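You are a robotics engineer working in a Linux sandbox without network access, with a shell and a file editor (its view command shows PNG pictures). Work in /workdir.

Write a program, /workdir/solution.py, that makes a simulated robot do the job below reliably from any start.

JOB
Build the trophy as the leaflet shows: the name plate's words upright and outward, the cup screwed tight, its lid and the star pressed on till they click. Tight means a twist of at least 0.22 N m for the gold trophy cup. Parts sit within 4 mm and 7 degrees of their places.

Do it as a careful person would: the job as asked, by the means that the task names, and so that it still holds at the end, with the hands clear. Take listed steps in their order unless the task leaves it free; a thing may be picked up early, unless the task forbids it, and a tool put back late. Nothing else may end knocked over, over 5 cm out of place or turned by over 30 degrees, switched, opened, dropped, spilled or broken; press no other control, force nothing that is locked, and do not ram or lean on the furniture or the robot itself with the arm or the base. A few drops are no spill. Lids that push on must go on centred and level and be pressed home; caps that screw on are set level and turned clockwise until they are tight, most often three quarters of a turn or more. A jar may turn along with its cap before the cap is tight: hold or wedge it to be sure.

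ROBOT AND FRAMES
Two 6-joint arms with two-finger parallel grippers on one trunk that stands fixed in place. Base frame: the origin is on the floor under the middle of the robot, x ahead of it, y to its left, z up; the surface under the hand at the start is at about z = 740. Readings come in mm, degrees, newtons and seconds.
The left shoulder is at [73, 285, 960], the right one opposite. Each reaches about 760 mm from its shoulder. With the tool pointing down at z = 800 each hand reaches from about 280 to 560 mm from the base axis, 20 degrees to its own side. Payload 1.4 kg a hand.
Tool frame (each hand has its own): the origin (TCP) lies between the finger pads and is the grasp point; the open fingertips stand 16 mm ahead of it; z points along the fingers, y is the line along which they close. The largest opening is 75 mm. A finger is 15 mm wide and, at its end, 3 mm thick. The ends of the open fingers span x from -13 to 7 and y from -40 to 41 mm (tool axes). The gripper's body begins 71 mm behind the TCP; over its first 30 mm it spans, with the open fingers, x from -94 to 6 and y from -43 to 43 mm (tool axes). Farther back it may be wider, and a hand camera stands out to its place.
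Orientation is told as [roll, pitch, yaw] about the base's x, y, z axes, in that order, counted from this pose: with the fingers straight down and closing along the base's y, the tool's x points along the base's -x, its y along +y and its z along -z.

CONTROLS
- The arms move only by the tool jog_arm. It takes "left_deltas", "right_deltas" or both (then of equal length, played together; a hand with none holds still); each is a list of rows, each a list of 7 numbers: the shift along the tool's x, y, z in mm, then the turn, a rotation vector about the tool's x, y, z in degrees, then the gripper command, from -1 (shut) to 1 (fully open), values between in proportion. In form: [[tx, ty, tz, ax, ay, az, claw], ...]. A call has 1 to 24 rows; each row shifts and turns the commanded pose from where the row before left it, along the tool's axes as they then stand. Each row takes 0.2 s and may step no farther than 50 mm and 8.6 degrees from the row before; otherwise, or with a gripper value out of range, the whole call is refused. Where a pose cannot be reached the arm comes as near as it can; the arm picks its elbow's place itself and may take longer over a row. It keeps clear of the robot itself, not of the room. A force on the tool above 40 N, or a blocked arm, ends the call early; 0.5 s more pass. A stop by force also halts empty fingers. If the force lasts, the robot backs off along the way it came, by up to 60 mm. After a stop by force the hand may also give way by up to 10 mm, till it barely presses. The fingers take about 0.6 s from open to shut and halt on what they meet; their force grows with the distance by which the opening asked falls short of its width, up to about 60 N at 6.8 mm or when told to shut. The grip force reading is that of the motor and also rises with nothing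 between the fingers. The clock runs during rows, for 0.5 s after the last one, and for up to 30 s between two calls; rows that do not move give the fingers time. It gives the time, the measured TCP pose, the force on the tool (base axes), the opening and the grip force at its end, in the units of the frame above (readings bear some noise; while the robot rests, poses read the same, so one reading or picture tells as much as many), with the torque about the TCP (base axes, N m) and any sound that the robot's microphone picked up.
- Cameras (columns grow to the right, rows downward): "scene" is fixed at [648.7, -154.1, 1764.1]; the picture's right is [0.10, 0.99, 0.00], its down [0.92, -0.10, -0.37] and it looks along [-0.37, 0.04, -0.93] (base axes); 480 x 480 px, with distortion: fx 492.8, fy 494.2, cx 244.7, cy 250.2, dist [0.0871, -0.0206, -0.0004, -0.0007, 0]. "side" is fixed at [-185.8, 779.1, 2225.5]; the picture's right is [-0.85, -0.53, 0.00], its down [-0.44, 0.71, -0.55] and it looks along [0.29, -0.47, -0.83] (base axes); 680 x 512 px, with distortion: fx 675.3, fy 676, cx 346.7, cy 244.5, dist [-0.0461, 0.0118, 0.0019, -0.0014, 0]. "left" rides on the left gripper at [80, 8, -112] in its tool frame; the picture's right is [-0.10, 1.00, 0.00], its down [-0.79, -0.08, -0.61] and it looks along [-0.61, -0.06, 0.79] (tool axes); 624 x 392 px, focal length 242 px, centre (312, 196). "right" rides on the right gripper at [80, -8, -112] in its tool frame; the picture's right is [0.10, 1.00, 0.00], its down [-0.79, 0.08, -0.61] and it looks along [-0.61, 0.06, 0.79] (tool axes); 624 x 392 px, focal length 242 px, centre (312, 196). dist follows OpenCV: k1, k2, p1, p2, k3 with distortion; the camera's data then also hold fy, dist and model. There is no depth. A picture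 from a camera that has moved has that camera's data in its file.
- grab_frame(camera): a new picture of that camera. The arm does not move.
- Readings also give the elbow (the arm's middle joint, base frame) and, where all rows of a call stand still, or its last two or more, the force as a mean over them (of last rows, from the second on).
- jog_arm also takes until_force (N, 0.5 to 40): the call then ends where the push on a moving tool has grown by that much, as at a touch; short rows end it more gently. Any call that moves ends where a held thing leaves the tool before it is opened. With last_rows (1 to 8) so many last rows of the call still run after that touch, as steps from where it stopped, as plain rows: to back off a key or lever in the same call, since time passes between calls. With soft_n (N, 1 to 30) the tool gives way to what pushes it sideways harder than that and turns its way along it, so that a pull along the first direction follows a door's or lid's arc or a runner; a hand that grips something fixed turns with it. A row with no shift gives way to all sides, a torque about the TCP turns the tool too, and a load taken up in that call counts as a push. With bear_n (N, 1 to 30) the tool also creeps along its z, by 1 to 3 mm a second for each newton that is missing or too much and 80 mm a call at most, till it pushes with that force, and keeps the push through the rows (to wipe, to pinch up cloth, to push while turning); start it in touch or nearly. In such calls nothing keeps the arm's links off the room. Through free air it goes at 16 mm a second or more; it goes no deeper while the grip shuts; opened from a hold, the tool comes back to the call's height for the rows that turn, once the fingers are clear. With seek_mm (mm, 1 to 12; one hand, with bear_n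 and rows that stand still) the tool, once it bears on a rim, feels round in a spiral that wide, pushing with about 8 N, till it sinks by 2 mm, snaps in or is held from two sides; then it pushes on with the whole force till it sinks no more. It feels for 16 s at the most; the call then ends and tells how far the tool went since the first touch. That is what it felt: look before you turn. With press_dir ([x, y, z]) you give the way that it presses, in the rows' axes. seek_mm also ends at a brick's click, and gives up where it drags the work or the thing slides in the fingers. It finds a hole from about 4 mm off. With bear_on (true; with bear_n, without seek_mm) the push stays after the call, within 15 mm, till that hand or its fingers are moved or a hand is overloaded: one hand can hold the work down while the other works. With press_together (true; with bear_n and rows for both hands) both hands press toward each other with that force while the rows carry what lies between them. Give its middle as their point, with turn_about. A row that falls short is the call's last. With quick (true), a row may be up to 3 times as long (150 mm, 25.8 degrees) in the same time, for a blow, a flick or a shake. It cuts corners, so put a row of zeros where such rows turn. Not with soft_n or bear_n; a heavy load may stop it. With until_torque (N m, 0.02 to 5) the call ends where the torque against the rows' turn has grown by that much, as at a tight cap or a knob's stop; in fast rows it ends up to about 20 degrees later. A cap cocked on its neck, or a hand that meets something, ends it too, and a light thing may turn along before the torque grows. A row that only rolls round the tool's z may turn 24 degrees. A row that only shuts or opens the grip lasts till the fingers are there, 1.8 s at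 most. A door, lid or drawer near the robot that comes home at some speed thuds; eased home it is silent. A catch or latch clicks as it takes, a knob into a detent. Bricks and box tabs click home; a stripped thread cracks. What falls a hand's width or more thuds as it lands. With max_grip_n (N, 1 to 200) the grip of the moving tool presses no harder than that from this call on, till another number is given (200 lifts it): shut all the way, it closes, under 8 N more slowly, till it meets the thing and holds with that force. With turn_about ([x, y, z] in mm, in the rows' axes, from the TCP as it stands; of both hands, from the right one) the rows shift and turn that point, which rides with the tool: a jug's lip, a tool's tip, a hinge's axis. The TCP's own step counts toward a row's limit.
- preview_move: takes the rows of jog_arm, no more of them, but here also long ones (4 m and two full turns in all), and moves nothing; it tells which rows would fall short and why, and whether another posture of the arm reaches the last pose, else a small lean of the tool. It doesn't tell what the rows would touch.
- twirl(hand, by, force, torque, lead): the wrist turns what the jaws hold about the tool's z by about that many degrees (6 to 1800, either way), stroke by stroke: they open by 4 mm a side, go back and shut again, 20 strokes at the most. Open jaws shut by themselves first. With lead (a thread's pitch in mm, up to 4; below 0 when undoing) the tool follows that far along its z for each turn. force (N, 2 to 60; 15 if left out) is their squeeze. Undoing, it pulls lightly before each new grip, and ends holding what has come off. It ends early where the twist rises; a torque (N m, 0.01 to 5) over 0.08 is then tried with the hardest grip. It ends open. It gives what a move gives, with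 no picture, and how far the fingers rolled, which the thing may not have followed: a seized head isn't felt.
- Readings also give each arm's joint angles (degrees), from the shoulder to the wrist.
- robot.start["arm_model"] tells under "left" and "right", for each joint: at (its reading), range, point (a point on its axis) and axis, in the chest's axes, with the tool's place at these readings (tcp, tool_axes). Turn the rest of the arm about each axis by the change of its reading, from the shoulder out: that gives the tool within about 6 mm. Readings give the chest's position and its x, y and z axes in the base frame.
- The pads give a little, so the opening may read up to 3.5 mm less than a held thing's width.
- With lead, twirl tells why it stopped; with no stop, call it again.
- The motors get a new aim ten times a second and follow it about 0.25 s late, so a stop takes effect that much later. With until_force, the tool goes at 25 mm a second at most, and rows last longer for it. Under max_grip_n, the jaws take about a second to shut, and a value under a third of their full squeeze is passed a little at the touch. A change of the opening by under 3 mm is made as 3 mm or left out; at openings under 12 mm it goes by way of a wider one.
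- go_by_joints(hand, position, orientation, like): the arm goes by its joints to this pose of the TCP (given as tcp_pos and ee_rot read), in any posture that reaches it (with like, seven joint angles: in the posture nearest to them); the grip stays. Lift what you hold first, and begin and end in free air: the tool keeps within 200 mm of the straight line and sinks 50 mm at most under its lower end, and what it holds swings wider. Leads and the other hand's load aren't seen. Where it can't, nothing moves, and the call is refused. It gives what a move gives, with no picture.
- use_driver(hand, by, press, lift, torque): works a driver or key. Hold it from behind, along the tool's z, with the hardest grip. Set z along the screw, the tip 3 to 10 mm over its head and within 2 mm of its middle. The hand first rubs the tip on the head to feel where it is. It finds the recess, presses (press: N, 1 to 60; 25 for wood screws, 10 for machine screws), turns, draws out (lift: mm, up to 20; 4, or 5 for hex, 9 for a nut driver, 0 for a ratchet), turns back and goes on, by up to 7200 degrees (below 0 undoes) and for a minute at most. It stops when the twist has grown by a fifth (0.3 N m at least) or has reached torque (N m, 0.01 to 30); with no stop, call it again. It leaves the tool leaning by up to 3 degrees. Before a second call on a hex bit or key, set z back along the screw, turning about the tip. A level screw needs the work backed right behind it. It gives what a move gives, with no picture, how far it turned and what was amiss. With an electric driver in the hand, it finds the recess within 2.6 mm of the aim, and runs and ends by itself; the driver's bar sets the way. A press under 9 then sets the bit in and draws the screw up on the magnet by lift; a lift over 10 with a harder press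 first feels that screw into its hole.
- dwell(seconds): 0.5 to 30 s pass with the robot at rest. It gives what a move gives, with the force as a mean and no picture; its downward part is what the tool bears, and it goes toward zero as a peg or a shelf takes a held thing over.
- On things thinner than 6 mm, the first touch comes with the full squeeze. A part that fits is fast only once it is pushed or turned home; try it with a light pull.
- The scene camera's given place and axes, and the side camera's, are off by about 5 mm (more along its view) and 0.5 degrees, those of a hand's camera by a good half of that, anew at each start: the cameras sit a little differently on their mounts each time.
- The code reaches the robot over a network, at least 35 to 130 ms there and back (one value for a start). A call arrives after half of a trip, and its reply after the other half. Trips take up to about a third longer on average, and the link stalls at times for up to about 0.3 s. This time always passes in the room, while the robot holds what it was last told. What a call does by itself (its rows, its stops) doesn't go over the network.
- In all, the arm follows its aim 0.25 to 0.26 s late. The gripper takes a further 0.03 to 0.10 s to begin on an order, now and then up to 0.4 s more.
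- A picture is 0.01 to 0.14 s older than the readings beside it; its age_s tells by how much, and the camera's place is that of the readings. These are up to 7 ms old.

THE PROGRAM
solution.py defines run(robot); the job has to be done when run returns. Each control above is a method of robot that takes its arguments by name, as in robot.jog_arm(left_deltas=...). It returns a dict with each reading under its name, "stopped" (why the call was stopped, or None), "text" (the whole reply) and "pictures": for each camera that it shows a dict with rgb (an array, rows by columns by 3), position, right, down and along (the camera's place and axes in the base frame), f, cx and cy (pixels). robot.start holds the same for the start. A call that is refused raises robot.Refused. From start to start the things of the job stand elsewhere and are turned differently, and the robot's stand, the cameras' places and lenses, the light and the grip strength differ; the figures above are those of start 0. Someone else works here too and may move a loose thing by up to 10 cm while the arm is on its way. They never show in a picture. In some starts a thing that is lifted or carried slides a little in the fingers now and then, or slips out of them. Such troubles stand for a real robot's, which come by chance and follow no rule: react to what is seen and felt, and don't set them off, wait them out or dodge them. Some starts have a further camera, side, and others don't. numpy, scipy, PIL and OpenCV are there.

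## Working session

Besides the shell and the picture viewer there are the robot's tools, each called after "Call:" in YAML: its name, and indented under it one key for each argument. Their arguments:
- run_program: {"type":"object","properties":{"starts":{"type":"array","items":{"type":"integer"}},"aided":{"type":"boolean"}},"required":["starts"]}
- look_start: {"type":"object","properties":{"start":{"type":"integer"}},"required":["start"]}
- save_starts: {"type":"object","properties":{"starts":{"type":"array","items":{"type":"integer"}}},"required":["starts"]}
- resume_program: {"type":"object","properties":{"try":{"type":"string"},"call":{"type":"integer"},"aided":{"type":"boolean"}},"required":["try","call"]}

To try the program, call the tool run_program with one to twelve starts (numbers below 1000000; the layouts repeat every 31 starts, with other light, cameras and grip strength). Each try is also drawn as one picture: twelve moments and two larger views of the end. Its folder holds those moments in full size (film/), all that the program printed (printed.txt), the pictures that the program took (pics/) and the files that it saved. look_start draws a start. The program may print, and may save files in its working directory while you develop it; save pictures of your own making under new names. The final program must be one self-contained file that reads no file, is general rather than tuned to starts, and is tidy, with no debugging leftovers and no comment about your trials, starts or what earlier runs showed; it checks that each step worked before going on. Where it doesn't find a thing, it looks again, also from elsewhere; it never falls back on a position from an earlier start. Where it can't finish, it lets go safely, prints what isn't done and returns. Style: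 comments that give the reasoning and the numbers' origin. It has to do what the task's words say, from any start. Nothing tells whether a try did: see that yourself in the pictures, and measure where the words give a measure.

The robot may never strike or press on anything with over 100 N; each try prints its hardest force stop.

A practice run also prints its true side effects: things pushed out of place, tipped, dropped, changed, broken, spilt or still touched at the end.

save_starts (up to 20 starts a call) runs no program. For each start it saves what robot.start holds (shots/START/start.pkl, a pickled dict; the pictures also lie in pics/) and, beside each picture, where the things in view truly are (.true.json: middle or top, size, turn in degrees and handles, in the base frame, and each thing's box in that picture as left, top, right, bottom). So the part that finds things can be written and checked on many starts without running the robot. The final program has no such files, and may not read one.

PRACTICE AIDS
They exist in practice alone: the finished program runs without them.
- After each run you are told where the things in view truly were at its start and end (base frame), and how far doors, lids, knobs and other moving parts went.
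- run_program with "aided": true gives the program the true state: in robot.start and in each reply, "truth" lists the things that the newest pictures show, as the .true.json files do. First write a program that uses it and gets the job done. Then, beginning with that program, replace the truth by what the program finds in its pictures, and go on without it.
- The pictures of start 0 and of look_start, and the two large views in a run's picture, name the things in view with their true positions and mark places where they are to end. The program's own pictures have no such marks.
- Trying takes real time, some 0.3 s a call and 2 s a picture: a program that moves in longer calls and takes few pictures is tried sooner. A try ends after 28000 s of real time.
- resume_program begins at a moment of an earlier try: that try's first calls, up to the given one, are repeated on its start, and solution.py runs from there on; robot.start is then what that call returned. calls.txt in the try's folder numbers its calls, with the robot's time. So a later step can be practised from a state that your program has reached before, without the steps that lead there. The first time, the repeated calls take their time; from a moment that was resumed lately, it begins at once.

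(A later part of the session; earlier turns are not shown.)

```bash
cd /workdir; grep -B14 -A2 Mishap runs/080_start3110/dbg.txt | cut -c1-190 | head -100
```

```text
[356]     lower [0. 0.] 26.51121759272678 [  0.01  -0.24 -26.66] [-1.3 -0.4  0.9]
[357]     lower [0. 0.] 37.0 [ -0.46  -0.18 -36.12] [ 0.3 -0.2  3.4]
[360]     sight base 0.78 0.59 [ 0.2   0.41 -0.09] [-0.26  0.3   0.13]
[360]     seated stem 0.89 0.81 79 0.86 [0.46 0.55 0.47]
[360] -- stem put on call 360 clock 591.1 cpu 58
[360]   move cup left 0.4 [380. -60. 740.] -14.999999999999996 14.999999999999998
[364]     sight cup 0.88 0.92 [-3.31  1.79  2.13] [ 0.02  0.06 -0.  ]
[371]     shut cup 54.0 [0.34 0.1  0.56] [-0.04 -0.02 -0.03]
[373]     hold cup 0.9 [-0.06 -0.11  0.24] [ 0.06  0.37 -0.02] 54.0
[375]     hold cup 0.9 [-0.03 -0.02  0.05] [ 0.04  0.02 -0.01] 54.0
[381]     sight cup 0.92 0.94 [ 0.59 -0.41  4.41] [-0.05  0.06  0.  ]
[381]   bring cup right 0.4 15 340
[385]     sight cup 0.1 0.07 [ -2.27 -10.2   -0.28] [ 0. -0. -0.]
[385]     sight cup 0.12 0.13 [ 18.54 -10.71   0.47] [-0.  0. -0.]
[385] Mishap: the cup is not where it was.
[385]  place_cup>bring>fetch>locate
[386]   truth base [397.0, -299.0, 824.0] y179 t0 | plate [397.0, -256.0, 764.0] y179 t0 | drum [397.0, -302.0, 779.0] y-14 t0 | dish [397.0, -302.0, 794.0] y54 t0 | column [397.0, -302.0, 8
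--
[396]     sight cup 0.3 0.39 [ 13.13 -34.55  -0.5 ] [-0.    0.01  0.  ]
[396]     sight lid 0.92 0.89 [-4.14 -0.04 -0.27] [-0.  0. -0.]
[396]     sight star 0.77 0.72 [-6.18 -4.51 -0.28] [ 0.    0.   -0.31]
[396]     sight stand 0.95 0.75 [-7.48 -3.32 -0.97] [-0.03  0.01 -0.13]
[398]     sight cup 0.11 0.11 [  3.58 -11.1   -0.1 ] [-0. -0. -0.]
[398]     sight cup 0.12 0.15 [ 22.71 -15.87  -0.04] [-0.01 -0.    0.  ]
[400]     sight cup 0.0 0.0 [0. 0. 0.] [ 0.  0. -0.]
[400]     sight cup 0.0 0.0 [0. 0. 0.] [ 0.  0. -0.]
[400]     stock ['cup'] {'cup': array([ 387.71, -122.64,  740.  ])}
[400]   bring cup right 0.4 15 339
[403]     sight cup 0.94 0.95 [ 0.33 -0.78  3.41] [-0.05  0.05  0.  ]
[408]     shut cup 54.0 [0.67 0.53 1.61] [0.17 0.04 0.05]
[410]     hold cup 0.92 [-0.12  0.18  0.33] [-0.12  0.18  0.03] 54.0
[411]    call 411 ['stopped in row 10 (right hand): the held thing left the tool; the commanded pose is now the measured one']
[412] Mishap: the right arm stopped: stopped in row 10 (right hand): the held thing left the tool; the commanded pose is now the measured one.
[412]  place_cup>bring>travel>swing>_traced>follow>send
[413]   truth base [397.0, -299.0, 824.0] y179 t0 | plate [397.0, -256.0, 764.0] y179 t0 | drum [397.0, -302.0, 779.0] y-14 t0 | dish [397.0, -302.0, 794.0] y54 t0 | column [397.0, -302.0, 8
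--
[423]     seated cup 0.06 0.02 118 0.07 [ 0.3   0.45 -2.64]
[425]     sight base 0.71 0.69 [-1.36  2.1  -1.25] [ 0.06  0.06 -1.61]
[425]     seated cup 0.13 0.06 156 0.14 [ 0.02  0.14 -3.91]
[425]     stock ['cup'] {}
[428]     sight base 0.79 0.72 [ 3.54 -4.81  2.07] [0.03 0.1  2.14]
[428]     seated cup 0.2 0.17 75 0.0 [-0.11 -0.05  2.56]
[430]     sight base 0.78 0.69 [-0.18  3.96  1.75] [ 0.05  0.12 -0.48]
[430]     seated cup 0.07 0.0 72 0.16 [ 0.02 -0.04 -5.66]
[432]     sight base 0.41 0.54 [ 3.06 -4.66  0.38] [-0.01  0.02  0.09]
[432]     seated cup 0.27 0.27 77 0.0 [-0.28 -0.37 -5.03]
[432]     stock ['cup'] {'cup': array([ 418.19, -151.03,  740.  ])}
[432]   bring cup right 0.4 15 346
[436]     sight cup 0.36 0.51 [-6.57 -4.41 -1.73] [0.01 0.01 0.  ]
[441]     shut cup 25.8 [-0.24 -1.3   1.41] [-0.11 -0.22 -0.16]
[443] Mishap: the fingers did not close on the cup as they should.
[443]  place_cup>bring>fetch>close_on
[444]   truth base [397.0, -299.0, 824.0] y179 t0 | plate [397.0, -256.0, 764.0] y179 t0 | drum [397.0, -302.0, 779.0] y-14 t0 | dish [397.0, -302.0, 794.0] y54 t0 | column [397.0, -302.0, 8
--
[457]     stock ['cup'] {}
[460]     sight base 0.79 0.72 [ 3.51 -5.44  2.31] [0.02 0.11 2.27]
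[460]     seated cup 0.29 0.25 74 0.0 [0.16 0.1  1.44]
[462]     sight base 0.78 0.68 [-0.36  4.26  1.84] [ 0.04  0.13 -0.41]
[462]     seated cup 0.07 0.0 72 0.17 [ 0.06 -0.03 -5.63]
[464]     sight base 0.36 0.46 [ 2.83 -3.96  0.6 ] [-0.    0.02  0.01]
[464]     sight base 0.36 0.46 [ 2.83 -3.96  0.6 ] [-0.    0.02  0.01]
[464]     seated cup 0.34 0.34 79 0.0 [ 0.14 -0.14 -4.43]
[464]     stock ['cup'] {'cup': array([ 416.81, -146.97,  740.  ])}
[464]   bring cup right 1.6 15 342
[468]     sight cup 0.36 0.54 [-3.93 11.24 -4.32] [0.04 0.04 0.  ]
[476]     shut cup 54.0 [0.03 1.31 0.9 ] [ 0.02 -0.02  0.04]
[478]     other 0.38 0.55 [ -0.05 -25.4    0.  ] [ 0.24  2.75 13.6 ]
[478]     hold cup 0.55 [-21.36   1.31  16.53] [ -0.04 -24.92  -0.  ] 54.0
[478] Mishap: the right arm cannot reach that far.
[478]  place_cup>bring>travel
[479]   truth base [397.0, -299.0, 824.0] y179 t0 | plate [397.0, -256.0, 764.0] y179 t0 | drum [397.0, -302.0, 779.0] y-14 t0 | dish [397.0, -302.0, 794.0] y54 t0 | column [397.0, -302.0, 8
--
[486]     sight star 0.0 0.0 [0. 0. 0.] [0. 0. 0.]
[486]     sight star 0.0 0.0 [0. 0. 0.] [0. 0. 0.]
[486]     sight stand 0.95 0.77 [ 4.85  1.1  -0.08] [0.   0.   0.22]
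[488]     sight star 0.0 0.0 [0. 0. 0.] [0. 0. 0.]
[488]     sight star 0.0 0.0 [0. 0. 0.] [0. 0. 0.]
[490]     sight star 0.0 0.0 [0. 0. 0.] [0. 0. 0.]
[490]     sight star 0.0 0.0 [0. 0. 0.] [0. 0. 0.]
[490]     stock ['star'] {}
[492]     sight star 0.83 0.75 [5.59 5.33 0.19] [ 0.   -0.   -0.25]
[492]   move cup right 2.2 [ 380. -440.  740.] 14.999999999999998 15.007997634132362
[495]     other 0.35 0.57 [ -0.06 -24.99   0.  ] [ 0.81  2.94 12.56]
[495]     hold cup 0.57 [-21.07   1.03  15.87] [ -0.02 -24.9   -0.  ] 54.0
[500]     sight cup 0.31 0.41 [-6.28  5.53 -1.19] [-0.   -0.01 -0.  ]
[500]     sight cup 0.45 0.62 [-4.12 21.26 -4.29] [ 0.02  0.05 -0.  ]
[500] Mishap: the cup is not where it was.
[500]  recover>put_away>lay>move>set_down>locate
[501]   truth base [397.0, -299.0, 824.0] y179 t0 | plate [397.0, -256.0, 764.0] y179 t0 | drum [397.0, -302.0, 779.0] y-14 t0 | dish [397.0, -302.0, 794.0] y54 t0 | column [397.0, -302.0, 8
```

```bash
cd /workdir; grep -n "Mishap\|-- " runs/080_start3103/dbg.txt | cut -c1-160 | tail -14; awk '/over star/{f=1} f' runs/080_start3103/dbg.txt | cut -c1-170 | head -40
```

```text
162:[380] -- over cup call 380 clock 609.1 cpu 56
168:[390] -- cup put on call 390 clock 621.0 cpu 56
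245:[547] -- cup screwed tight call 547 clock 914.0 cpu 65
270:[595] -- over lid call 595 clock 999.0 cpu 81
281:[610] -- lid pressed on call 610 clock 1018.1 cpu 82
296:[634] -- fetched call 634 clock 1089.8 cpu 110
298:[640] -- met call 640 clock 1107.7 cpu 111
310:[664] -- over star call 664 clock 1142.0 cpu 113
377:[817] Mishap: the star does not go in.
380:[818] -- mishap call 818 clock 1298.6 cpu 117
406:[884] -- fetched call 884 clock 1445.9 cpu 147
408:[890] -- met call 890 clock 1464.7 cpu 147
420:[912] -- over star call 912 clock 1503.8 cpu 150
430:[930] -- star pressed on call 930 clock 1525.9 cpu 151
[664] -- over star call 664 clock 1142.0 cpu 113
[668]     tap [1.58 4.74] [4.23 4.85 9.07] [4.85 3.81 1.46] [1.4 0.4 1.6]
[672]     tap [-1.81  0.62] [-0.48  1.76  5.75] [-0.53 -0.2   0.23] [0.7 0.1 1. ]
[676]     tap [-2.3   0.76] [-2.11  0.24  4.83] [-1.3  -0.07 -1.49] [ 0.6 -0.5  2.2]
[677]     deeper [-1.26 -0.07 -1.3 ] [ 0.8 -0.7  4.5]
[678]     hold star 0.67 [ 0.05 -0.21  0.18] [ 0.54  0.86 -0.07] 34.9
[680]     tap [-0.96  0.85] [-1.36  0.75  4.83] [ 0.37  0.45 -1.56] [-0.9  0.1  3.6]
[681]     deeper [ 1.09 -0.48 -1.49] [0.  1.3 3. ]
[682]     hold star 0.69 [-0.06  0.14  0.52] [-0.37  0.55 -0.33] 34.9
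[686]     tap [-1.25 -0.45] [-0.92 -1.22  4.1 ] [ 0.51 -1.85 -2.06] [-1.8 -0.8  2.3]
[687]     deeper [ 2.62 -0.76 -2.17] [ 0.7 -0.5  0.6]
[688]     hold star 0.69 [ 0.14 -0.02  0.16] [0.18 0.7  0.22] 34.9
[692]     tap [-2.4  2.3] [-1.75  2.04  3.77] [-0.25  1.04 -1.91] [ 0.6 -0.3  1.9]
[693]     hold star 0.71 [-0.18  0.12  0.26] [-0.38  0.   -0.32] 34.9
[697]     tap [-0.87  0.69] [-0.33  0.48  3.  ] [-0.29  0.78 -2.56] [-0.6 -0.3  2.9]
[698]     hold star 0.67 [-0.08  0.    0.21] [-0.02  0.22 -0.02] 34.9
[702]     tap [-3.06 -0.37] [-2.76 -0.34  2.59] [-0.73 -0.21 -2.59] [-1.8 -0.2  5. ]
[703]     hold star 0.65 [ 0.32  0.05 -0.06] [-0.17  0.99 -0.36] 34.9
[707]     tap [-0.36  0.14] [ 0.01 -0.01  2.48] [ 1.58 -0.59 -2.61] [-2.   0.6  3.5]
[708]     hold star 0.68 [-0.09  0.04  0.15] [-0.19 -0.24  0.07] 34.9
[712]     tap [-3.97  1.99] [-4.33  1.38  2.59] [-2.83  0.53 -2.75] [-0.7 -0.3  4.3]
[713]     hold star 0.7 [-0.04 -0.07 -0.05] [ 0.2  -0.01 -0.03] 34.9
[715]     tap [-3.29 -0.71] [-3.16 -0.53  2.51] [-2.11 -1.68 -2.78] [-1.9  0.2  3.9]
[716]     hold star 0.68 [ 0.16  0.11 -0.13] [-0.26  0.38 -0.17] 34.9
[719]     tap [-0.43  2.59] [-0.8   2.43  1.99] [-0.36  2.65 -2.72] [-1.6 -0.3  2. ]
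[720]     hold star 0.7 [ 0.09  0.11 -0.04] [-0.4   0.26 -0.16] 34.9
[724]     tap [0.47 1.82] [-0.63  1.75  2.47] [ 2.25  1.74 -2.53] [-2.3 -1.1  2.3]
[725]     hold star 0.68 [-0.02 -0.15  0.  ] [ 0.35 -0.09  0.04] 34.9
[729]     tap [-3.5   2.17] [-3.64  1.34  2.84] [-2.29  2.33 -2.71] [-0.6 -1.1  3.2]
[730]     hold star 0.68 [-0.02  0.08  0.  ] [-0.16  0.09 -0.18] 34.9
[734]     tap [-1.99 -1.5 ] [-1.87 -2.49  1.68] [-0.93 -1.96 -2.51] [-1.3 -0.4  3. ]
[735]     hold star 0.7 [ 0.21  0.07 -0.04] [-0.42  0.54 -0.43] 34.9
[739]     tap [0.32 0.81] [0.1  1.15 1.82] [ 2.08  1.38 -2.65] [-1.4  0.2  3.2]
[740]     hold star 0.66 [-0.2  -0.05  0.26] [ 0.33 -0.16  0.26] 34.9
[743]     tap [-0.36 -0.95] [-0.45 -1.07  2.19] [ 2.31 -0.94 -2.81] [-0.9  0.2  2.7]
[744]     hold star 0.67 [-0.08 -0.03  0.04] [ 0.2  -0.15  0.31] 34.9
[748]     tap [-3.75  1.28] [-2.94  1.19  3.66] [-1.4   0.84 -2.87] [-1.9  0.2  3.8]
[749]     hold star 0.69 [ 0.3  -0.02 -0.19] [-0.15  0.5  -0.5 ] 34.9
[753]     tap [-5.43 -0.6 ] [-3.7  -0.47  1.39] [-2.66 -0.6  -2.87] [-0.9  0.5  4.2]
[754]     hold star 0.67 [-0.08  0.09  0.07] [-0.23  0.07  0.1 ] 34.9
```

```bash
cd /workdir; grep "truth" runs/080_start3110/dbg.txt | sed -E 's/.*(\| cup [^|]*\|).*/\1/' | tail -8; awk '/^\[500\] Mishap/{f=1} f' runs/080_start3110/dbg.txt | grep -v "sight\|seated" | cut -c1-170 | head -30; cat src/e_find.py
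```

```text
| cup [429.0, -159.0, 765.0] y177 t67 |
| cup [429.0, -153.0, 764.0] y-177 t66 |
| cup [425.0, -156.0, 782.0] y-177 t66 |
| cup [393.0, -430.0, 764.0] y-128 t66 |
[765]   truth base [399.0, -301.0, 824.0] y161 t0
[787]   truth base [401.0, -305.0, 824.0] y95 t0
[830]   truth base [401.0, -305.0, 824.0] y95 t0
| cup [398.0, -306.0, 928.0] y141 t0 |
[500] Mishap: the cup is not where it was.
[500]  recover>put_away>lay>move>set_down>locate
[501]   truth base [397.0, -299.0, 824.0] y179 t0 | plate [397.0, -256.0, 764.0] y179 t0 | drum [397.0, -302.0, 779.0] y-14 t0 | dish [397.0, -302.0, 794.0] y54 t0 | colu
[501] -- mishap call 501 clock 828.4 cpu 74
[514]     stock ['cup'] {}
[521]     stock ['cup'] {'cup': array([ 422.03, -439.41,  753.55])}
[521]   pass 15.9 [ 539.42 -159.72  865.49] [ 4.86 52.96 60.12 64.43 58.36 77.25] [32.68 51.19 71.75  7.38 61.47 83.06]
[534]     shut cup 54.7 [0.96 0.88 2.39] [-0.29  0.13  1.47]
[536]     other 0.57 0.59 [-0.01  1.88 -0.08] [-3.54 -1.68 11.51]
[536]     hold cup 0.57 [-0.48  0.79  1.75] [ 0.01 -0.11  0.08] 54.7
[536] -- fetched call 536 clock 888.0 cpu 80
[539]     other 0.58 0.58 [-0. -0. -0.] [0. 0. 0.]
[539]     hold cup 0.58 [-0.23  0.12 -0.04] [ 0.01 -0.18  0.14] 54.7
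[541] -- met call 541 clock 902.5 cpu 81
[542]     held out 0.93 [3.23 2.79 3.61] [ 2.43 -4.63 -0.  ]
[546]     held out 0.89 [0.4  0.68 0.16] [ 0.31 -0.57  0.  ]
[552]     shut cup 54.0 [ 0.37  0.92 -0.54] [-0.13  0.04  0.01]
[557]     hold cup 0.9 [ 1.48 -0.02 -0.12] [ 0.03  0.8  -0.  ] 54.0
[557]   move cup left 0.1 [380. -40. 740.] 45.0 0.7240809036114314
[560]     hold cup 0.89 [-0.28 -0.01  0.17] [ 0.05 -0.17 -0.  ] 54.0
[566]   bring cup right 0.5 15 342
[578]     shut cup 54.0 [-0.09 -0.01 -0.63] [ 0.17 -0.24  0.17]
[580]     hold cup 0.92 [-0.01  0.16  0.6 ] [-0.09  0.05  0.02] 54.0
[583]     hold cup 0.91 [ 0.14  0.04 -0.15] [-0.06  0.06  0.02] 54.0
[588]     hold cup 0.91 [0.01 0.09 0.01] [-0.07  0.02  0.02] 54.0
[588] -- over cup call 588 clock 971.9 cpu 83
[592]     tap [0.03 5.  ] [0.33 4.6  4.37] [0.05 5.04 2.3 ] [0.9 0.  4.5]
[596]     tap [-0.76 -0.01] [-1.4  -0.19  7.6 ] [-1.44 -0.3  -3.21] [-1.6  1.3  1.1]
[597]     deeper [-1.23 -0.34 -3.45] [1.3 0.8 2.2]
[600] -- cup put on call 600 clock 987.0 cpu 84


# ---------------------------------------------------------------------------------------------
# Finding things on the table, and measuring the arms' errors by them.
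# ---------------------------------------------------------------------------------------------

# 'rack' is the stand with the name plate in it.
KIT = ('base', 'rack', 'drum', 'dish', 'column', 'top', 'stem', 'cup', 'lid', 'star')
ROUND = KIT[2:-1]
STANDING = (10, 10, 10, 0.02, 0.02, 0.02)       # spreads for View.fit: a round part on the table
TURNED = (10, 10, 10, 0.02, 0.02, 10)           # the same for a thing whose heading shows
SYMMETRY = {'base': 4, 'rack': 2, 'stand': 2, 'plate': 2, 'star': 5}      # headings with nearly the same outline


def merit(view, model, fit):
    """0 to 1: how well edges and colours together bear a fit out."""
    return np.sqrt(fit.support * view.likeness(model.moved(fit.pose)))


def sightings(view, name, model, fallen=False):
    """(merit, pose) of the thing tried on every patch of its colour; if it may have fallen, also toppled."""
    # The first piece is a thing's body; a half-built trophy is best told by its blue column.
    body = Model(model.pieces[0], *(pair for pair in model.pieces[1:] if pair[0].colour == BLUE))
    rests = [(1, resting(name))] + [(0.9, rest) for rest in toppled(name) if fallen]
    # A patch may run into a neighbour's, the robot's shelf or a deep shadow, so patches are also cut at their necks.
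    blobs = [blob for neck in (0, 6, 12, 20) for blob in view.blobs([body.pieces[-1][0].colour], neck)]
    blobs = [(middle, area, axis) for k, (middle, area, axis) in enumerate(blobs)
             if not any(norm(middle - other) < 0.1 * area ** 0.5 and size < 1.3 * area for other, size, _ in blobs[:k])]
    tries = [(odds * score, T) for blob in blobs for odds, rest in rests
             for score, T in match(view, name, model, body, rest, *blob)]
    found = []
    for score, T in sorted(tries, key=lambda pair: -pair[0]):
        if all(norm(carry(T, model.middle) - carry(other, model.middle)) > 25 for _, other in found):
            found.append((score, T))
    return found


def match(view, name, model, body, rest, middle, area, long_axis):
    """Yields merit and pose of the thing resting on one patch of colour, unless it is quite unlike it."""
    body = body.moved(rest)
    patch = Model(body.pieces[-1])
    spot = view.on_level(middle, TABLE + patch.middle[2]) - patch.middle * Z
    folds = SYMMETRY.get(name, 1 if abs(rest[2, 2]) > 0.99 else 2)
    yaws = np.arange(0, 360 / SYMMETRY.get(name, 1), 12) if folds > 1 else [0]
    if SYMMETRY.get(name) == 2:
        yaws = [heading(np.subtract(*view.on_level([middle + long_axis, middle], TABLE)))]
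    guesses = [shift(spot) @ turn(Z, yaw) for yaw in yaws]
    outline = cv2.convexHull(view.pixels(carry(guesses[0], patch.points)).astype(np.float32))
    if norm(spot - place(view.pose)) > 1600 or not 0.3 < area / max(cv2.contourArea(outline), 1) < 1.8:
        return
    guess = max(guesses, key=lambda T: view.likeness(body.moved(T)))
    if view.likeness(body.moved(guess)) < 0.35:
        return
    if folds == 1:
        fit = view.fit(model, guess @ rest, STANDING, 7)
    else:
        rough = view.fit(body, guess, TURNED, 7).pose
        fits = [view.fit(model, rough @ turn(Z, 360 * k / folds) @ rest, TURNED) for k in range(folds)]
        fit = max(fits, key=lambda fit: merit(view, model, fit))
    yield merit(view, model, fit), on_table(view, model, fit.pose, rest)


def on_table(view, model, T, rest):
    """Slides a fitted pose along the line of sight till the thing rests on the table."""
    way = carry(T, model.middle) - place(view.pose)
    return shift(way * (TABLE + rest[2, 3] - T[2, 3]) / way[2]) @ T


def fit_together(views, model, T, others):
    """A thing's pose by several pictures together, free to rise and to tilt. T may lie inside the others."""
    for reach, cover in ((12, None), (6, others), (3, others)):
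        middle = carry(T, model.middle)
        H, g = np.eye(6) / 20 ** 2, np.zeros(6)
        for view in views:
            fit = view.fit(model, T, [10] * 6, reach, cover)
            if (score := merit(view, model, fit)) > 0.5:
                # To a fit's own doubt add the arm's, 1.5 mm and a degree, and the blur's 4 percent of the distance.
                ray = np.r_[middle - place(view.pose), 0, 0, 0]
                doubt = inverse(fit.information + 1e-4 * np.eye(6)) + np.diag([2.25] * 3 + [1] * 3)
                W = 2 * score ** 4 * inverse(doubt + 0.04 ** 2 * np.outer(ray, ray))
                H, g = H + W, g + W @ np.r_[carry(fit.pose, model.middle) - middle, rotvec(fit.pose @ inverse(T))]
        step = np.linalg.solve(H, g)
        T = shift(step[:3]) @ about(middle, twist(step[3:])) @ T
    return T


def akin(T, U):
    """1 for equal poses; falls off over the 5 mm and 10 degrees by which single sightings differ."""
    return np.exp(-norm(place(T) - place(U)) / 5 - norm(rotvec(T @ inverse(U))) / 10)


def identify(seen, taken=()):
    """The pose of each thing, by vote over its sightings (name: list). No two share a spot, nor one of those taken."""
    names, spots, votes = list(seen), list(taken), []
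    for name in names:
        for score, T in seen[name]:
            middle = carry(T, MODELS[name].middle)[:2]
            k = next((k for k, spot in enumerate(spots) if norm(spot - middle) < 25), len(spots))
            if score > 0.5 and k >= len(taken):
                spots += [middle] * (k == len(spots))
                votes.append((name, k, score ** 4, T))
    tally = np.zeros((len(names), len(spots)))
    for name, k, weight, _ in votes:
        tally[names.index(name), k] += weight
    poses = {}
    for row, k in zip(*linear_sum_assignment(-tally)):
        own = [(weight, T) for name, spot, weight, T in votes if (name, spot) == (names[row], k)]
        if tally[row, k] > 0.4:
            poses[names[row]] = max((T for _, T in own), key=lambda T: sum(weight * akin(T, U) for weight, U in own))
    return poses


class Rig:
    """Where an arm's tool and camera truly are, given the joint angles that it reads.

    The errors are six joint offsets, a shift of the shoulder, a shift of the tool and a turn of
    the camera. Their spreads follow the job sheet: 2 to 6 degrees, mostly in the wrist.
    """

    SPREAD = np.r_[1.5, 1.5, 1.5, 5, 3, 3, [15] * 3, [0.5] * 3, [0.3] * 3]
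    SAG = np.array([0, 0.4, 0.3, 0.9, 2.4, 0]) / 300    # degrees per mm of the hand's lever, measured

    def __init__(self, side):
        self.side, self.mount, self.errors = side, MOUNTS[side], np.zeros(len(self.SPREAD))

    def sag(self, q):
        tool, places, axes = chain(self.side, q)
        weight_at = place(tool @ shift(-44, 0, -90))
        return self.SAG * (np.cross(axes, weight_at[..., None, :] - places) @ -Z)

    def tool(self, q, errors=None):
        e = self.errors if errors is None else errors
        return shift(e[6:9]) @ chain(self.side, q + e[:6] + self.sag(q))[0] @ shift(e[9:12])

    def joints(self, T):
        e = self.errors
        q = solve_joints(self.side, shift(-e[6:9]) @ T @ shift(-e[9:12])) - e[:6]
        return q - self.sag(q - self.sag(q))

    def camera(self, q, errors=None):
        e = self.errors if errors is None else errors
        return self.tool(q, e) @ twist(e[12:]) @ self.mount

    def measure_mount(self, views):
        """The open fingers show where the camera sits (about 3 mm and 0.3 degrees off its drawing)."""
        views = [view.posed(MOUNTS[self.side]) for view in views]
        for view in views:
            view.cover = PALM
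        poses = np.array([view.fit(fingers(75), np.eye(4), [3] * 3 + [0.3] * 3, 14).pose for view in views])
        self.mount = inverse(shift(np.median(place(poses), 0)) @ twist(np.median(rotvec(poses), 0))) @ MOUNTS[self.side]


def adjust(rigs, marks, spread, pictures, tolerance):
    """One robust step of bundle adjustment on the rigs' errors and the marks' places.

    marks: (present places, expected places); spread: of the expected ones, per axis.
    pictures: (rig, joint angles, [(mark's index, its place in the camera frame, covariance)]).
    Each picture is also allowed its own 1 mm and 0.15 degrees, for sag and play in the joints.
    """
    places, expected = marks
    n = len(Rig.SPREAD)
    state = np.concatenate([rig.errors for rig in rigs] + [(places - expected).ravel()])
    H = np.diag(1 / np.concatenate([Rig.SPREAD] * len(rigs) + [spread] * len(places)) ** 2.0)
    g = -H @ state
    for rig, q, seen in pictures:
        if not seen:
            continue
        index, points, covariances = (np.array(column) for column in zip(*seen))
        C, first = rig.camera(q), n * rigs.index(rig)
        world = carry(C, points)
        misfit = world - places[index]
        J = np.zeros((len(seen), 3, len(state)))
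        for k, nudge in enumerate(np.eye(n) * 0.01):
            J[:, :, first + k] = (carry(rig.camera(q, rig.errors + nudge), points) - world) / 0.01
        play = np.vstack([np.c_[np.eye(3), np.radians(0.15) * np.cross(np.eye(3), p - place(C))] for p in world])
        S = play @ play.T
        for k, covariance in enumerate(C[:3, :3] @ covariances @ C[:3, :3].T):
            rows = slice(3 * k, 3 * k + 3)
            J[k, :, n * len(rigs) + 3 * index[k]:][:, :3] = -np.eye(3)
            distance = misfit[k] @ np.linalg.solve(covariance + tolerance ** 2 * np.eye(3), misfit[k])
            S[rows, rows] += covariance * (1 + distance) ** 2
        J = J.reshape(-1, len(state))
        weighted = np.linalg.solve(S, J).T
        H, g = H + weighted @ J, g - weighted @ misfit.ravel()
    step = np.linalg.solve(H, g)
    for k, rig in enumerate(rigs):
        rig.errors = rig.errors + step[n * k:n * k + n]
    places += step[n * len(rigs):].reshape(-1, 3)


def small_blobs(view):
    """Middles (pixels) of the patches that have the size of a part, from the stem to the base."""
    found = []
    for middle, area, _ in view.blobs([GREY, GOLD, RED, BLUE]):
        distance = norm(view.on_level(middle, TABLE) - place(view.pose))
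        if 300 < area * (distance / view.f) ** 2 < 20000 and distance < 1600:
            found.append(middle)
    return np.reshape(found, (-1, 2))


def align_roughly(rig, views, marks):
    """Brings a hand's pictures into line with the marks that the fixed camera has found."""
    pairs = [(view, small_blobs(view)) for view in views]
    pairs = [(view, view.posed(np.eye(4)).rays(blobs)) for view, blobs in pairs if len(blobs)]
    wrists = np.mgrid[-10:10.1:2, -8:8.1:2, -8:8.1:2].reshape(3, -1).T
    score = np.zeros(len(wrists))
    for view, rays in pairs:
        C = inverse(rig.camera(view.reading + np.c_[0 * wrists, wrists]))
        ways = marks @ C[:, :3, :3].transpose(0, 2, 1) + place(C)[:, None]
        cosines = (ways / norm(ways, axis=2, keepdims=True) @ rays.T).max(1)
        score += np.exp((cosines - 1) / np.radians(2.5) ** 2).sum(1)
    rig.errors[3:6] += wrists[score.argmax()]
    places = marks.copy()
    for tolerance in (20, 20, 15, 10, 7, 5, 5):
        pictures = []
        for view, rays in pairs:
            ways = carry(inverse(rig.camera(view.reading)), places)
            nearest = (ways / norm(ways, axis=1, keepdims=True) @ rays.T).argmax(0)
            pictures.append((rig, view.reading, [(k, ray * norm(ways[k]), 16 * np.eye(3) + 1e5 * np.outer(ray, ray))
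                                                 for k, ray in zip(nearest, rays)]))
        adjust([rig], (places, marks), [6, 6, 10], pictures, tolerance)


def calibrate(surveys, poses):
    """Refines the rigs and the things' poses by the edges in all pictures; surveys: {rig: views}."""
    names = list(poses)
    expected = np.array([carry(poses[name], MODELS[name].middle) for name in names])
    places = expected.copy()
    for reach in (8, 3):
        pictures, turns = [], {name: [0.0] for name in names}
        for rig, views in surveys.items():
            for view in views:
                view, seen = view.posed(rig.camera(view.reading)), []
                for k, name in enumerate(names):
                    model, R = MODELS[name], view.pose[:3, :3]
                    others = sum((MODELS[other].moved(poses[other]) for other in names if other != name and
                                  norm(place(poses[other]) - places[k]) < 150), Model())
                    fit = view.fit(model, poses[name], TURNED if name in SYMMETRY else STANDING, reach, others)
                    if merit(view, model, fit) > 0.55:
                        point = carry(inverse(view.pose) @ fit.pose, model.middle)
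                        # Blur may make a small thing look a few percent larger or smaller: nearer or farther.
                        covariance = R.T @ np.linalg.inv(fit.information[:3, :3] + 1e-4 * np.eye(3)) @ R
                        seen.append((k, point, covariance + 0.04 ** 2 * np.outer(point, point) + 0.1 * np.eye(3)))
                        turns[name].append(rotvec(fit.pose @ inverse(poses[name]))[2])
                pictures.append((rig, view.reading, seen))
        for tolerance in (6, 3, 2, 2):
            adjust(list(surveys), (places, expected), [50, 50, 0.3], pictures, tolerance)
        for k, name in enumerate(names):
            T = turn(Z, np.median(turns[name])) @ poses[name]
            poses[name] = shift((places[k] - carry(T, MODELS[name].middle)) * [1, 1, 0]) @ T
```

```bash
cd /workdir; cat lab.py; cat src/c_parts.py; ls runs/080_start3110/pics | sed -n '1,400p' | grep -c png
```

```text
import pickle,sys,glob,time,os
for f in sorted(glob.glob('/workdir/src/[a-y]_*.py')): exec(compile(open(f).read(),f,'exec'))
from mont import mont,crops
from truth import truth,start
np.set_printoptions(precision=2,suppress=True,linewidth=170)
PAL=np.array([[0,90,0],[200,200,200],[255,200,0],[255,0,0],[0,0,255],[0,0,0]],np.uint8)
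def tcp(r,h): return shift(r[h+'_tcp_pos'])@twist(Rotation.from_euler('xyz',r[h+'_ee_rot'],degrees=True).as_rotvec(degrees=True))@DOWN
def overlay(view,items,scale=3,crop=None,gamma=.8):
    im=cv2.resize((255*(view.rgb/255)**gamma).astype(np.uint8),None,fx=scale,fy=scale,interpolation=cv2.INTER_CUBIC)
    for model,T in items:
        E=view.contour(model,T,view.cover)
        if not len(E): continue
        for u,w in zip((view.pixels(carry(T,E[:,:3]))+.5)*scale-.5,E[:,6]):
            x,y=int(round(u[0])),int(round(u[1])); im[max(y-(scale>3),0):y+1,max(x-(scale>3),0):x+1]=(255,0,255) if w>.6 else (0,255,255)
    if crop is not None:
        x,y,r=crop; x=np.clip(x,0,view.size[0]); y=np.clip(y,0,view.size[1]); im=np.pad(im,((r*scale,)*2,(r*scale,)*2,(0,0)))[int(y)*scale:(int(y)+2*r)*scale,int(x)*scale:(int(x)+2*r)*scale]
    return np.ascontiguousarray(im)
def load(run): return pickle.load(open(f'/workdir/runs/{run}/log.pkl','rb'))
SIDE={'left':1,'right':-1}
TN={'trophy base':'base','parts stand':'rack','white marble drum':'drum','gold column dish':'dish','blue column':'column','silver column top':'top','gold cup stem':'stem','gold trophy cup':'cup','gold cup lid':'lid','red star':'star','silver name plate':'plate'}
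def logview(e,rig=None,hue=None):
    h=e['hand']; v=View(e['g']['pictures'][h],hue); v.reading=solve_joints(SIDE[h],tcp(e['r'],h)); v.opening=e['r'][h+'_opening']; v.pose=tcp(e['r'],h)@MOUNTS[SIDE[h]]
    if rig is not None:
        v.pose=rig.camera(v.reading); v.cover=(fingers(v.opening,1)+PALM).moved(v.pose@inverse(rig.mount)); v.paint(v.cover,v.labels,colour=UNSEEN)
    return v
def compare(poses,T):
    A=[];B=[];N=[]
    for n,t in T.items():
        if TN.get(n) in poses:
            k=TN[n]; m=MODELS['stand' if k=='rack' else k].middle; A.append(carry(poses[k],m)[:2]); B.append(t['centre'][:2]); N.append((k,t))
    A=np.array(A);B=np.array(B); a,b=A-A.mean(0),B-B.mean(0); th=np.degrees(np.arctan2((a[:,0]*b[:,1]-a[:,1]*b[:,0]).sum(),(a*b).sum())); e=a@turn(Z,th)[:2,:2].T-b
    print('  frame',A.mean(0)-B.mean(0),round(th,2),'missing',set(KIT)-set(poses),' '.join(f"{k}:{norm(x):.1f}"+(f"/{wrap(heading(poses[k][:3,0])+th-t['yaw']):.0f}" if k in SYMMETRY else '') for (k,t),x in zip(N,e)))
def offline(D,pick):
    L=[e for e in D['log'] if e['hand'] in SIDE]; sv={}; sc=View(D['start']['pictures']['scene']); marks=sc.on_level(small_blobs(sc),TABLE+12)
    for h in SIDE:
        es=pick([e for e in L if e['hand']==h]); rig=Rig(SIDE[h]); vs=[logview(e) for e in es]; hue=np.median([v.table_hue for v in vs],0); rig.hue=hue
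        rig.measure_mount(vs[:5]); sv[rig]=[logview(e,rig,hue) for e in es]; align_roughly(rig,sv[rig],marks); print(h,len(es),len(marks),place(rig.mount),rig.errors)
    t=time.time(); poses=identify([v.posed(rig.camera(v.reading)) for rig in sv for v in sv[rig]],KIT); print('identify',time.time()-t)
    T={t['name']:t for t in D['start']['truth']}
    for e in D['log']: T.update({t['name']:t for t in e['g']['truth']})
    compare(poses,T); t=time.time(); pics=calibrate(sv,poses); print('calibrate',time.time()-t,sum(len(p[2]) for p in pics)); compare(poses,T)
    for rig in sv: print(rig.errors)
    return sv,poses,pics
def getcal(s):
    cal,poses=pickle.load(open(f'/workdir/tmp/cal{s}.pkl','rb')); rigs={}
    for s,e,m,hue in cal: r=Rig(s); r.errors[:len(e)]=e; r.mount,r.hue=m,hue; rigs[s]=r
    return rigs,poses
class FakeRobot:
    class Refused(Exception): pass
    def __init__(s,start): s.start=start
def fake(s):
    """Job with true poses for layout s, both arms parked, table = generous"""
    b=Job(FakeRobot(start(s))); T={TN[k]:v for k,v in truth(s).items() if k in TN}
    for k,t in T.items():
        if k=='plate': continue
        P=shift(*t['centre'][:2],TABLE)@turn(Z,t['yaw'])
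        b.enter({k:P@STAR_LYING if k=='star' else P})
    for a in b.arms:
        H=facing(a.side, polar(a.side, 22*a.side, 270, 1070), 25); a.link.reply=dict(a.link.reply); b.link.reply[a.name+'_tcp_pos']=place(H); b.link.reply[a.name+'_ee_rot']=Rotation.from_matrix((H@inverse(DOWN))[:3,:3]).as_euler('xyz',degrees=True)
    st=start(s); vs=[View(st['pictures']['scene'])]*2
    b.room.chart(vs)
    return b,T
def saved(run,call=None):
    D=load(run); st=D['states'][call] if call else D['end']; s=int(run.split('start')[1]); b=Job(FakeRobot(start(s%31)))
    b.built=st['built'] if isinstance(st['built'],dict) else {n:SEATS[n] for n in st['built']}; b.room.walls,b.room.boards,b.room.table=st['maps']
    for a,d in zip(b.arms,st['arms']):
        d=dict(d); a.rig.errors=d.pop('errors'); a.rig.mount=d.pop('mount'); gi=d.pop('gi',0); a.__dict__.update(d); a.grip=(GRIPS[a.held]+SPARE_GRIPS.get(a.held,[]))[gi] if a.held else None
        H=chain(a.side,a.command)[0]; b.link.reply=dict(b.link.reply); b.link.reply[a.name+'_tcp_pos']=place(H); b.link.reply[a.name+'_ee_rot']=Rotation.from_matrix((H@inverse(DOWN))[:3,:3]).as_euler('xyz',degrees=True)
    for n,p in st['poses'].items(): b.note(n,p)
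    return b,D
def chartim(b,k=3):
    r=b.room; im=np.zeros((110,180,3),np.uint8); im[...,1]=np.clip(r.table*.5+80*(r.table>0),0,255); im[...,0]=200*(r.walls<0); im[...,2]=255*(r.boards<0)
    im=cv2.resize(im,None,fx=k,fy=k,interpolation=cv2.INTER_NEAREST)
    for n,ps in r.posts.items():
        for x,y,rad,top in ps: cv2.circle(im,(int((y+905)/10*k),int((x+5)/10*k)),int(rad/10*k),(255,255,255),1)
    for s in (1,-1): cv2.circle(im,(int((300*s+905)/10*k),6*k),30*k,(128,128,128),1)
    return im[:90*k,10*k:170*k].copy()
def lview(b,e):
    """View of a log entry, posed by the run's final calibration"""
    arm=next(a for a in b.arms if a.name==e['cam']); v=View(e['g']['pictures'][e['cam']],arm.table_hue); v.reading=e['q']; v.pose=arm.rig.camera(e['q'])
    v.cover=(fingers(e['r'][arm.name+'_opening'],1)+PALM).moved(v.pose@inverse(arm.rig.mount)); v.paint(v.cover,v.labels,colour=UNSEEN); v.tool=v.pose@inverse(arm.rig.mount); v.arm=arm
    return v
def hands(D): return [e for e in D['log'] if e['cam']!='scene']


# ---------------------------------------------------------------------------------------------
# The kit and the gripper, as measured in close-up pictures. A part's origin is the middle of
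# its underside, with z up as it stands in the finished trophy.
# ---------------------------------------------------------------------------------------------

BORE = 3.15                                     # radius of the holes that go over the 6 mm rod
ROD_TIP = 169.0                                 # above the table
THREAD = 4.5                                    # the cup's way down its thread: turns, and mm
PLATE_IN_STAND = shift(-25, 0, 4)
STAR_MIDDLE = 30.0                              # above the peg's end


def through(height):
    return [(BORE, 0), (BORE, height)]


def star_outline(tip, notch):
    return [carry(turn(Z, 36 * k), [0, notch if k % 2 else tip, 0])[:2] for k in range(10)]


MODELS = {
    'base': Model(box(GREY, (-44.7, 44.7), (-44.7, 44.7), (1.5, 30)),
                  Lathe(GREY, [(3, 30), (3, ROD_TIP)], flank=0.5),
                  box(GOLD, (-35.5, 35.5), (-50, -45), (3, 5), 0.4),
                  box(GOLD, (-35.5, -28), (-50, -45), (5, 23), 0.4),
                  box(GOLD, (28, 35.5), (-50, -45), (5, 23), 0.4)),
    'plate': Model(box(GREY, (-31, 31), (-1, 1), (0, 38))),
    'stand': Model(box(GOLD, (-75, 75), (-20, 20), (0, 14)), box(GREY, (49, 55), (-3, 3), (14, 14.2))),
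    'drum': Model(Lathe(GREY, [(27.85, 0), (27.85, 18)], through(18), [(27.85, 18), (BORE, 18)])),
    'dish': Model(Lathe(GOLD, [(26, 0), (26.8, 2), (26.8, 6), (24.6, 12)], through(2.3) + [(21.8, 2.31), (21.8, 12)],
                        [(24.6, 12), (21.8, 12), (21.8, 2.31), (BORE, 2.3)], 0.3)),
    'column': Model(Lathe(BLUE, [(19.55, 0), (19.55, 70)], [(16.8, 0), (16.8, 70)], [(19.55, 70), (16.8, 70)])),
    'top': Model(Lathe(GREY, [(16.5, 0), (16.5, 6), (23.85, 6.01), (23.85, 13.5), (18, 16)], through(16),
                       [(23.85, 13.5), (BORE, 16)], 0.5)),
    'stem': Model(Lathe(GOLD, [(16, 0), (16, 3.7), (9, 9), (9, 24), (12, 28)], through(28),
                        [(16, 3.7), (12, 28), (BORE, 28)], 0.5)),
    'cup': Model(Lathe(GOLD, [(14.2, 0), (14.2, 2.5), (7, 8), (7, 14), (19.7, 22), (24, 30), (26.5, 42), (27.6, 58)],
                       [(19.5, 32.5), (24.1, 58)], [(14.2, 2.5), (27.6, 58), (24.1, 58), (19.5, 32.5)], 0.3)),
    'lid': Model(Lathe(GOLD, [(23, 0), (23, 6), (28, 6.01), (28, 8.8), (7.9, 18.5), (7.9, 30)], [(3.2, 20), (3.2, 30)],
                       [(28, 8.8), (7.9, 18.5), (7.9, 30), (3.2, 30)], 0.5)),
    'star': Model((Prism(RED, star_outline(19, 9.3), -3, 3), shift(0, 0, STAR_MIDDLE) @ turn(X, 90)),
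                  Lathe(GOLD, [(2.5, 0), (2.5, 8), (7, 8.01), (7, 11), (3.4, 11.01), (3.4, 21)], (),
                        [(7, 8.01), (7, 11)], 0.7)),
}
MODELS['rack'] = MODELS['stand'] + MODELS['plate'].moved(PLATE_IN_STAND)
# Lying down, the star rests on its collar and its top point, which tips it by 5.5 degrees.
STAR_LYING = shift(0, STAR_MIDDLE, 7.9) @ turn(X, 95.5)


# The tilts at which a part that has fallen can come to rest, by its outline. Drum and column are alike at both ends.
TILTS = {'drum': [90], 'dish': [180], 'column': [90], 'top': [180], 'stem': [99, 180], 'cup': [72, 180], 'lid': [134]}


def resting(name):
    """A part's pose as it is laid out on the table; the plate's, once it is out of its stand."""
    return {'star': STAR_LYING, 'plate': shift(0, -19, 1) @ turn(X, -90)}.get(name, np.eye(4))


def toppled(name):
    """A part's other poses on the table, with its middle over the origin."""
    model = MODELS[name]
    return [shift(-carry(T, model.middle)[0], 0, -carry(T, model.points)[:, 2].min()) @ T
            for T in turn(Y, np.array(TILTS.get(name, ())))]


FINGER = [(-55.7, -51.9, 10.6, 21.4), (-13.6, -25.9, 8.4, 6.5), (3.9, -14.5, 7.8, 3.9), (15.6, -3.4, 7.7, 1.6)]
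PALM = Model(box(GREY, (-94, 13), (-62, 62), (-100, -55), 0))
MOUNTS = {1: shift(80, 7.85, -111.1) @ twist([-28.43, -31.37, 91.75]),      # hand cameras in the tool frame
          -1: shift(80, -7.85, -112.2) @ twist([-30.56, -27.71, 81.08])}


def fingers(opening, grown=0.0):
    finger, pad = Finger(FINGER, grown), shift(0, opening / 2 - grown / 2, 0)
    return Model((finger, pad), (finger, np.diag([1.0, -1, 1, 1]) @ pad))
171
```

```bash
cd /workdir; for p in cup stem lid top dish drum column; do echo -n "$p: "; grep -h "truth" runs/*/dbg.txt | grep -oE "$p \[[^]]*\] y-?[0-9]+ t[0-9]+" | awk '{z=$4; sub(/\]/,"",z); t=$6; sub(/t/,"",t); if (t+0>20 && z+0<775) print "z" int(z) "/t" t}' | sort | uniq -c | sort -k1nr | head -12 | awk '{printf "%s×%s ", $1, $2}'; echo; done; cat src/d_view.py | sed -n 60,201p
```

```text
cup: 8×z29/t180 8×z764/t66 3×z760/t48 2×z760/t46 1×z61/t143 1×z760/t47 1×z760/t49 1×z765/t67 
stem: 8×z59/t99 3×z753/t99 
lid: 2×z765/t105 1×z756/t134 
top: 
dish: 2×z756/t157 1×z28/t97 
drum: 1×z765/t40 1×z768/t90 
column: 12×z760/t90 8×z20/t90 
    def rays(self, pixels):
        flat = (np.asarray(pixels) - self.centre) / self.f
        ways = np.concatenate([flat, np.ones_like(flat[..., :1])], -1) @ self.pose[:3, :3].T
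        return ways / norm(ways, axis=-1, keepdims=True)

    def on_level(self, pixels, z):
        ways = self.rays(pixels)
        return place(self.pose) + ways * (z - self.pose[2, 3]) / np.minimum(ways[..., 2:], -1e-3)

    def paint(self, model, canvas, corner=(0, 0), colour=None):
        """Draws the model's pieces, the farthest first, in their colour classes."""
        patches = [(piece.colour, carry(T, P)) for piece, T in model.pieces for P in piece.patches]
        for own, P in sorted(patches, key=lambda patch: -norm(patch[1].mean(0) - place(self.pose))):
            outline = cv2.convexHull(np.clip((self.pixels(P) - corner) * 8, -3e4, 3e4).astype(np.int32))
            cv2.fillConvexPoly(canvas, outline, int(own if colour is None else colour), shift=3)
        return canvas

    def blobs(self, colours, neck=0):
        """Middle (pixels), area and long axis of each patch of these colour classes, cut at necks of that radius."""
        mask = cv2.morphologyEx(np.isin(self.labels, colours).astype(np.uint8), cv2.MORPH_OPEN, np.ones((3, 3)))
        cores = (cv2.distanceTransform(mask, cv2.DIST_L2, 5) > neck).astype(np.uint8)
        found = []
        for outline in cv2.findContours(cores, cv2.RETR_CCOMP, cv2.CHAIN_APPROX_NONE)[0]:
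            m = cv2.moments(outline)
            if m['m00'] > 15 and cv2.contourArea(outline, oriented=True) < 0:
                slope = 0.5 * np.arctan2(2 * m['mu11'], m['mu20'] - m['mu02'])
                area = m['m00'] + len(outline) * (neck + 0.5) + np.pi * neck ** 2
                middle = np.array([m['m10'], m['m01']]) / m['m00']
                found.append((middle, area, np.array([np.cos(slope), np.sin(slope)])))
        return found

    def likeness(self, model):
        """0 to 1: the overlap of the model's colours with the picture's, close around the model."""
        uv = self.pixels(model.points)
        low, high = np.maximum(uv.min(0) - 6, 0).astype(int), np.minimum(uv.max(0) + 7, self.size).astype(int)
        if (high - low < 8).any():
            return 0.0
        seen = self.labels[low[1]:high[1], low[0]:high[0]]
        drawn = self.paint(model, np.zeros(seen.shape, np.uint8), low)
        near = (cv2.dilate(drawn, np.ones((9, 9))) > 0) & (seen != UNSEEN)
        pairs = [(drawn > 0, seen > 0)] + [(drawn == c, seen == c) for c in {p.colour for p, _ in model.pieces}]
        if (near & (drawn > 0)).sum() < 40:
            return 0.0
        return np.mean([((a & b & near).sum() + 5) / (((a | b) & near).sum() + 5) for a, b in pairs])

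    def contour(self, model, T, cover):
        """The edges of the model at pose T that show in this picture, about 2.5 pixels apart."""
        eye = carry(inverse(T), place(self.pose))
        E = model.edges(eye, 2.5 * norm(eye - model.middle) / self.f)
        E = E[self.shows(self.pixels(carry(T, E[:, :3])))]
        return E[~cover.hides(carry(T, E[:, :3]), place(self.pose))]

    def normals(self, E, T):
        points = carry(T, E[:, :3])
        uv = self.pixels(points)
        along = self.pixels(points + 0.2 * E[:, 3:6] @ T[:3, :3].T) - uv
        return points, uv, along[:, ::-1] * [-1, 1] / (norm(along, axis=1, keepdims=True) + 1e-9)

    def profiles(self, image, uv, normals, steps):
        """The image across each edge point, as a mean over three pixels along the edge."""
        grid = uv[:, None] + normals[:, None] * steps[:, None]
        along = normals[:, None, ::-1] * [-1, 1]
        return np.mean([cv2.remap(image, (grid + k * along).astype(np.float32), None, cv2.INTER_CUBIC,
                                  borderMode=cv2.BORDER_REPLICATE) for k in (-1, 0, 1)], axis=0)

    def nearest_edges(self, uv, normals, reach):
        """Offset of the likeliest edge along each normal, and its strength from 0 to 1."""
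        steps = np.arange(-reach - 2, reach + 2.01, 0.5)
        slope, plain = (norm(P[:, 2:] - P[:, :-2], axis=2) for P in
                        (self.profiles(image, uv, normals, steps) for image in (self.tones, self.rgb)))
        steps, rows = steps[1:-1], np.arange(len(uv))
        peak = (slope[:, 2:-2] >= slope[:, 1:-3]) & (slope[:, 2:-2] > slope[:, 3:-1])
        merit = peak * np.minimum(slope, 0.2 + 0.2 * slope)[:, 2:-2] * np.exp(-(steps[2:-2] / reach) ** 2)
        k = merit.argmax(1) + 2
        strength = np.clip((slope[rows, k] - 0.03) / 0.1, 0, 1) * peak[rows, k - 2]
        # The logarithm shifts an edge to its dark side, so its exact place is taken from plain values.
        k += np.argmax([plain[rows, k + d] for d in (-1, 0, 1)], axis=0) - 1
        a, b, c = (plain[rows, k + d] for d in (-1, 0, 1))
        return steps[k] + np.clip(0.25 * (a - c) / np.minimum(a - 2 * b + c, -1e-6), -0.25, 0.25), strength

    def best_shift(self, uv, normals, weights, reach):
        """The shift in whole pixels that lays the most edge points on edges of their own direction."""
        low = np.floor(uv.min(0)) - reach - 3
        size = (np.ceil(uv.max(0)) + reach + 4 - low).astype(int)
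        tones = cv2.warpAffine(self.tones, np.c_[np.eye(2), -low], tuple(size), borderMode=cv2.BORDER_REPLICATE)
        gy, gx = np.gradient(cv2.GaussianBlur(tones, (0, 0), 0.8), axis=(0, 1))
        xx, xy, yy = (gx * gx).sum(2), (gx * gy).sum(2), (gy * gy).sum(2)
        shifts = np.mgrid[-reach:reach + 1, -reach:reach + 1].reshape(2, -1).T
        u, v = np.moveaxis(np.round(uv - low).astype(int) + shifts[:, None], 2, 0)
        nx, ny = normals.T
        across = np.maximum(nx * nx * xx[v, u] + 2 * nx * ny * xy[v, u] + ny * ny * yy[v, u], 0)
        response = np.sqrt(across) - np.sqrt(np.maximum(xx[v, u] + yy[v, u] - across, 0))
        merit = np.tanh(np.maximum(response, 0) / 0.08) @ weights
        return shifts[np.argmax(merit * (1 - 0.15 * (norm(shifts, axis=1) / reach) ** 2))]

    def fit(self, model, guess, spread, reach=0, cover=None, pivot=None):
        """Fits the model's edges to the picture's.

        spread: how far the guess may be off, as three shifts of the pivot (the model's middle, unless
        given) and three turns about it. reach: pixels to search for the whole model first. Returns a Fit.
        """
        cover = self.cover if cover is None else self.cover + cover
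        prior = np.diag(1 / np.square(np.asarray(spread, float)))
        pivot, T, state = carry(guess, model.middle if pivot is None else pivot), guess, np.zeros(6)
        for band in ([0] if reach else []) + [4, 3, 2, 2, 1.5, 1.5]:
            if band in (0, 4, 2):
                E = self.contour(model, T, cover)
                if len(E) < 12:
                    return Fit(guess, np.zeros((6, 6)), np.zeros((1, 2)), np.ones(1), np.zeros(1))
            points, uv, normals = self.normals(E, T)
            if band:
                offsets, strength = self.nearest_edges(uv, normals, band)
            else:
                offsets, strength = normals @ self.best_shift(uv, normals, E[:, 6], reach), 1.0
            P = carry(inverse(self.pose), points)
            slope = np.c_[normals, -(normals * P[:, :2]).sum(1) / P[:, 2]] * self.f / P[:, 2:] @ self.pose[:3, :3].T
            J = np.c_[slope, np.radians(np.cross(points - pivot - state[:3], slope))]
            step = np.zeros(6)
            for _ in range(4):
                # Neighbouring points share their errors, so each counts as if it were off by a pixel.
                weights = E[:, 6] * strength / (1 + ((offsets - J @ step) / (band / 3 or 99)) ** 2)
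                information = J.T @ (J * weights[:, None])
                step = np.linalg.solve(information + prior, J.T @ (weights * offsets) - prior @ state)
            state += step
            T = shift(state[:3]) @ about(pivot, twist(state[3:])) @ guess
        return Fit(T, information, uv, E[:, 6], strength * np.exp(-((offsets - J @ step) / 0.9) ** 2))

    def best_fit(self, model, guess, spread, reaches):
        """The best borne out of the fits with these reaches: a wide search may also find a wrong edge."""
        return max((self.fit(model, guess, spread, reach) for reach in reaches), key=lambda fit: fit.support)


class Fit:
    """A fitted pose, its information matrix, and for each edge point: pixel, weight, and agreement from 0 to 1.

    support, the mean agreement, is over 0.6 for a thing in plain view and about 0.3 by chance.
    """

    def __init__(self, pose, information, pixels, weights, agreement):
        self.pose, self.information = pose, information
        self.pixels, self.weights, self.agreement = pixels, weights, agreement
        self.support = np.average(agreement, weights=weights)
```

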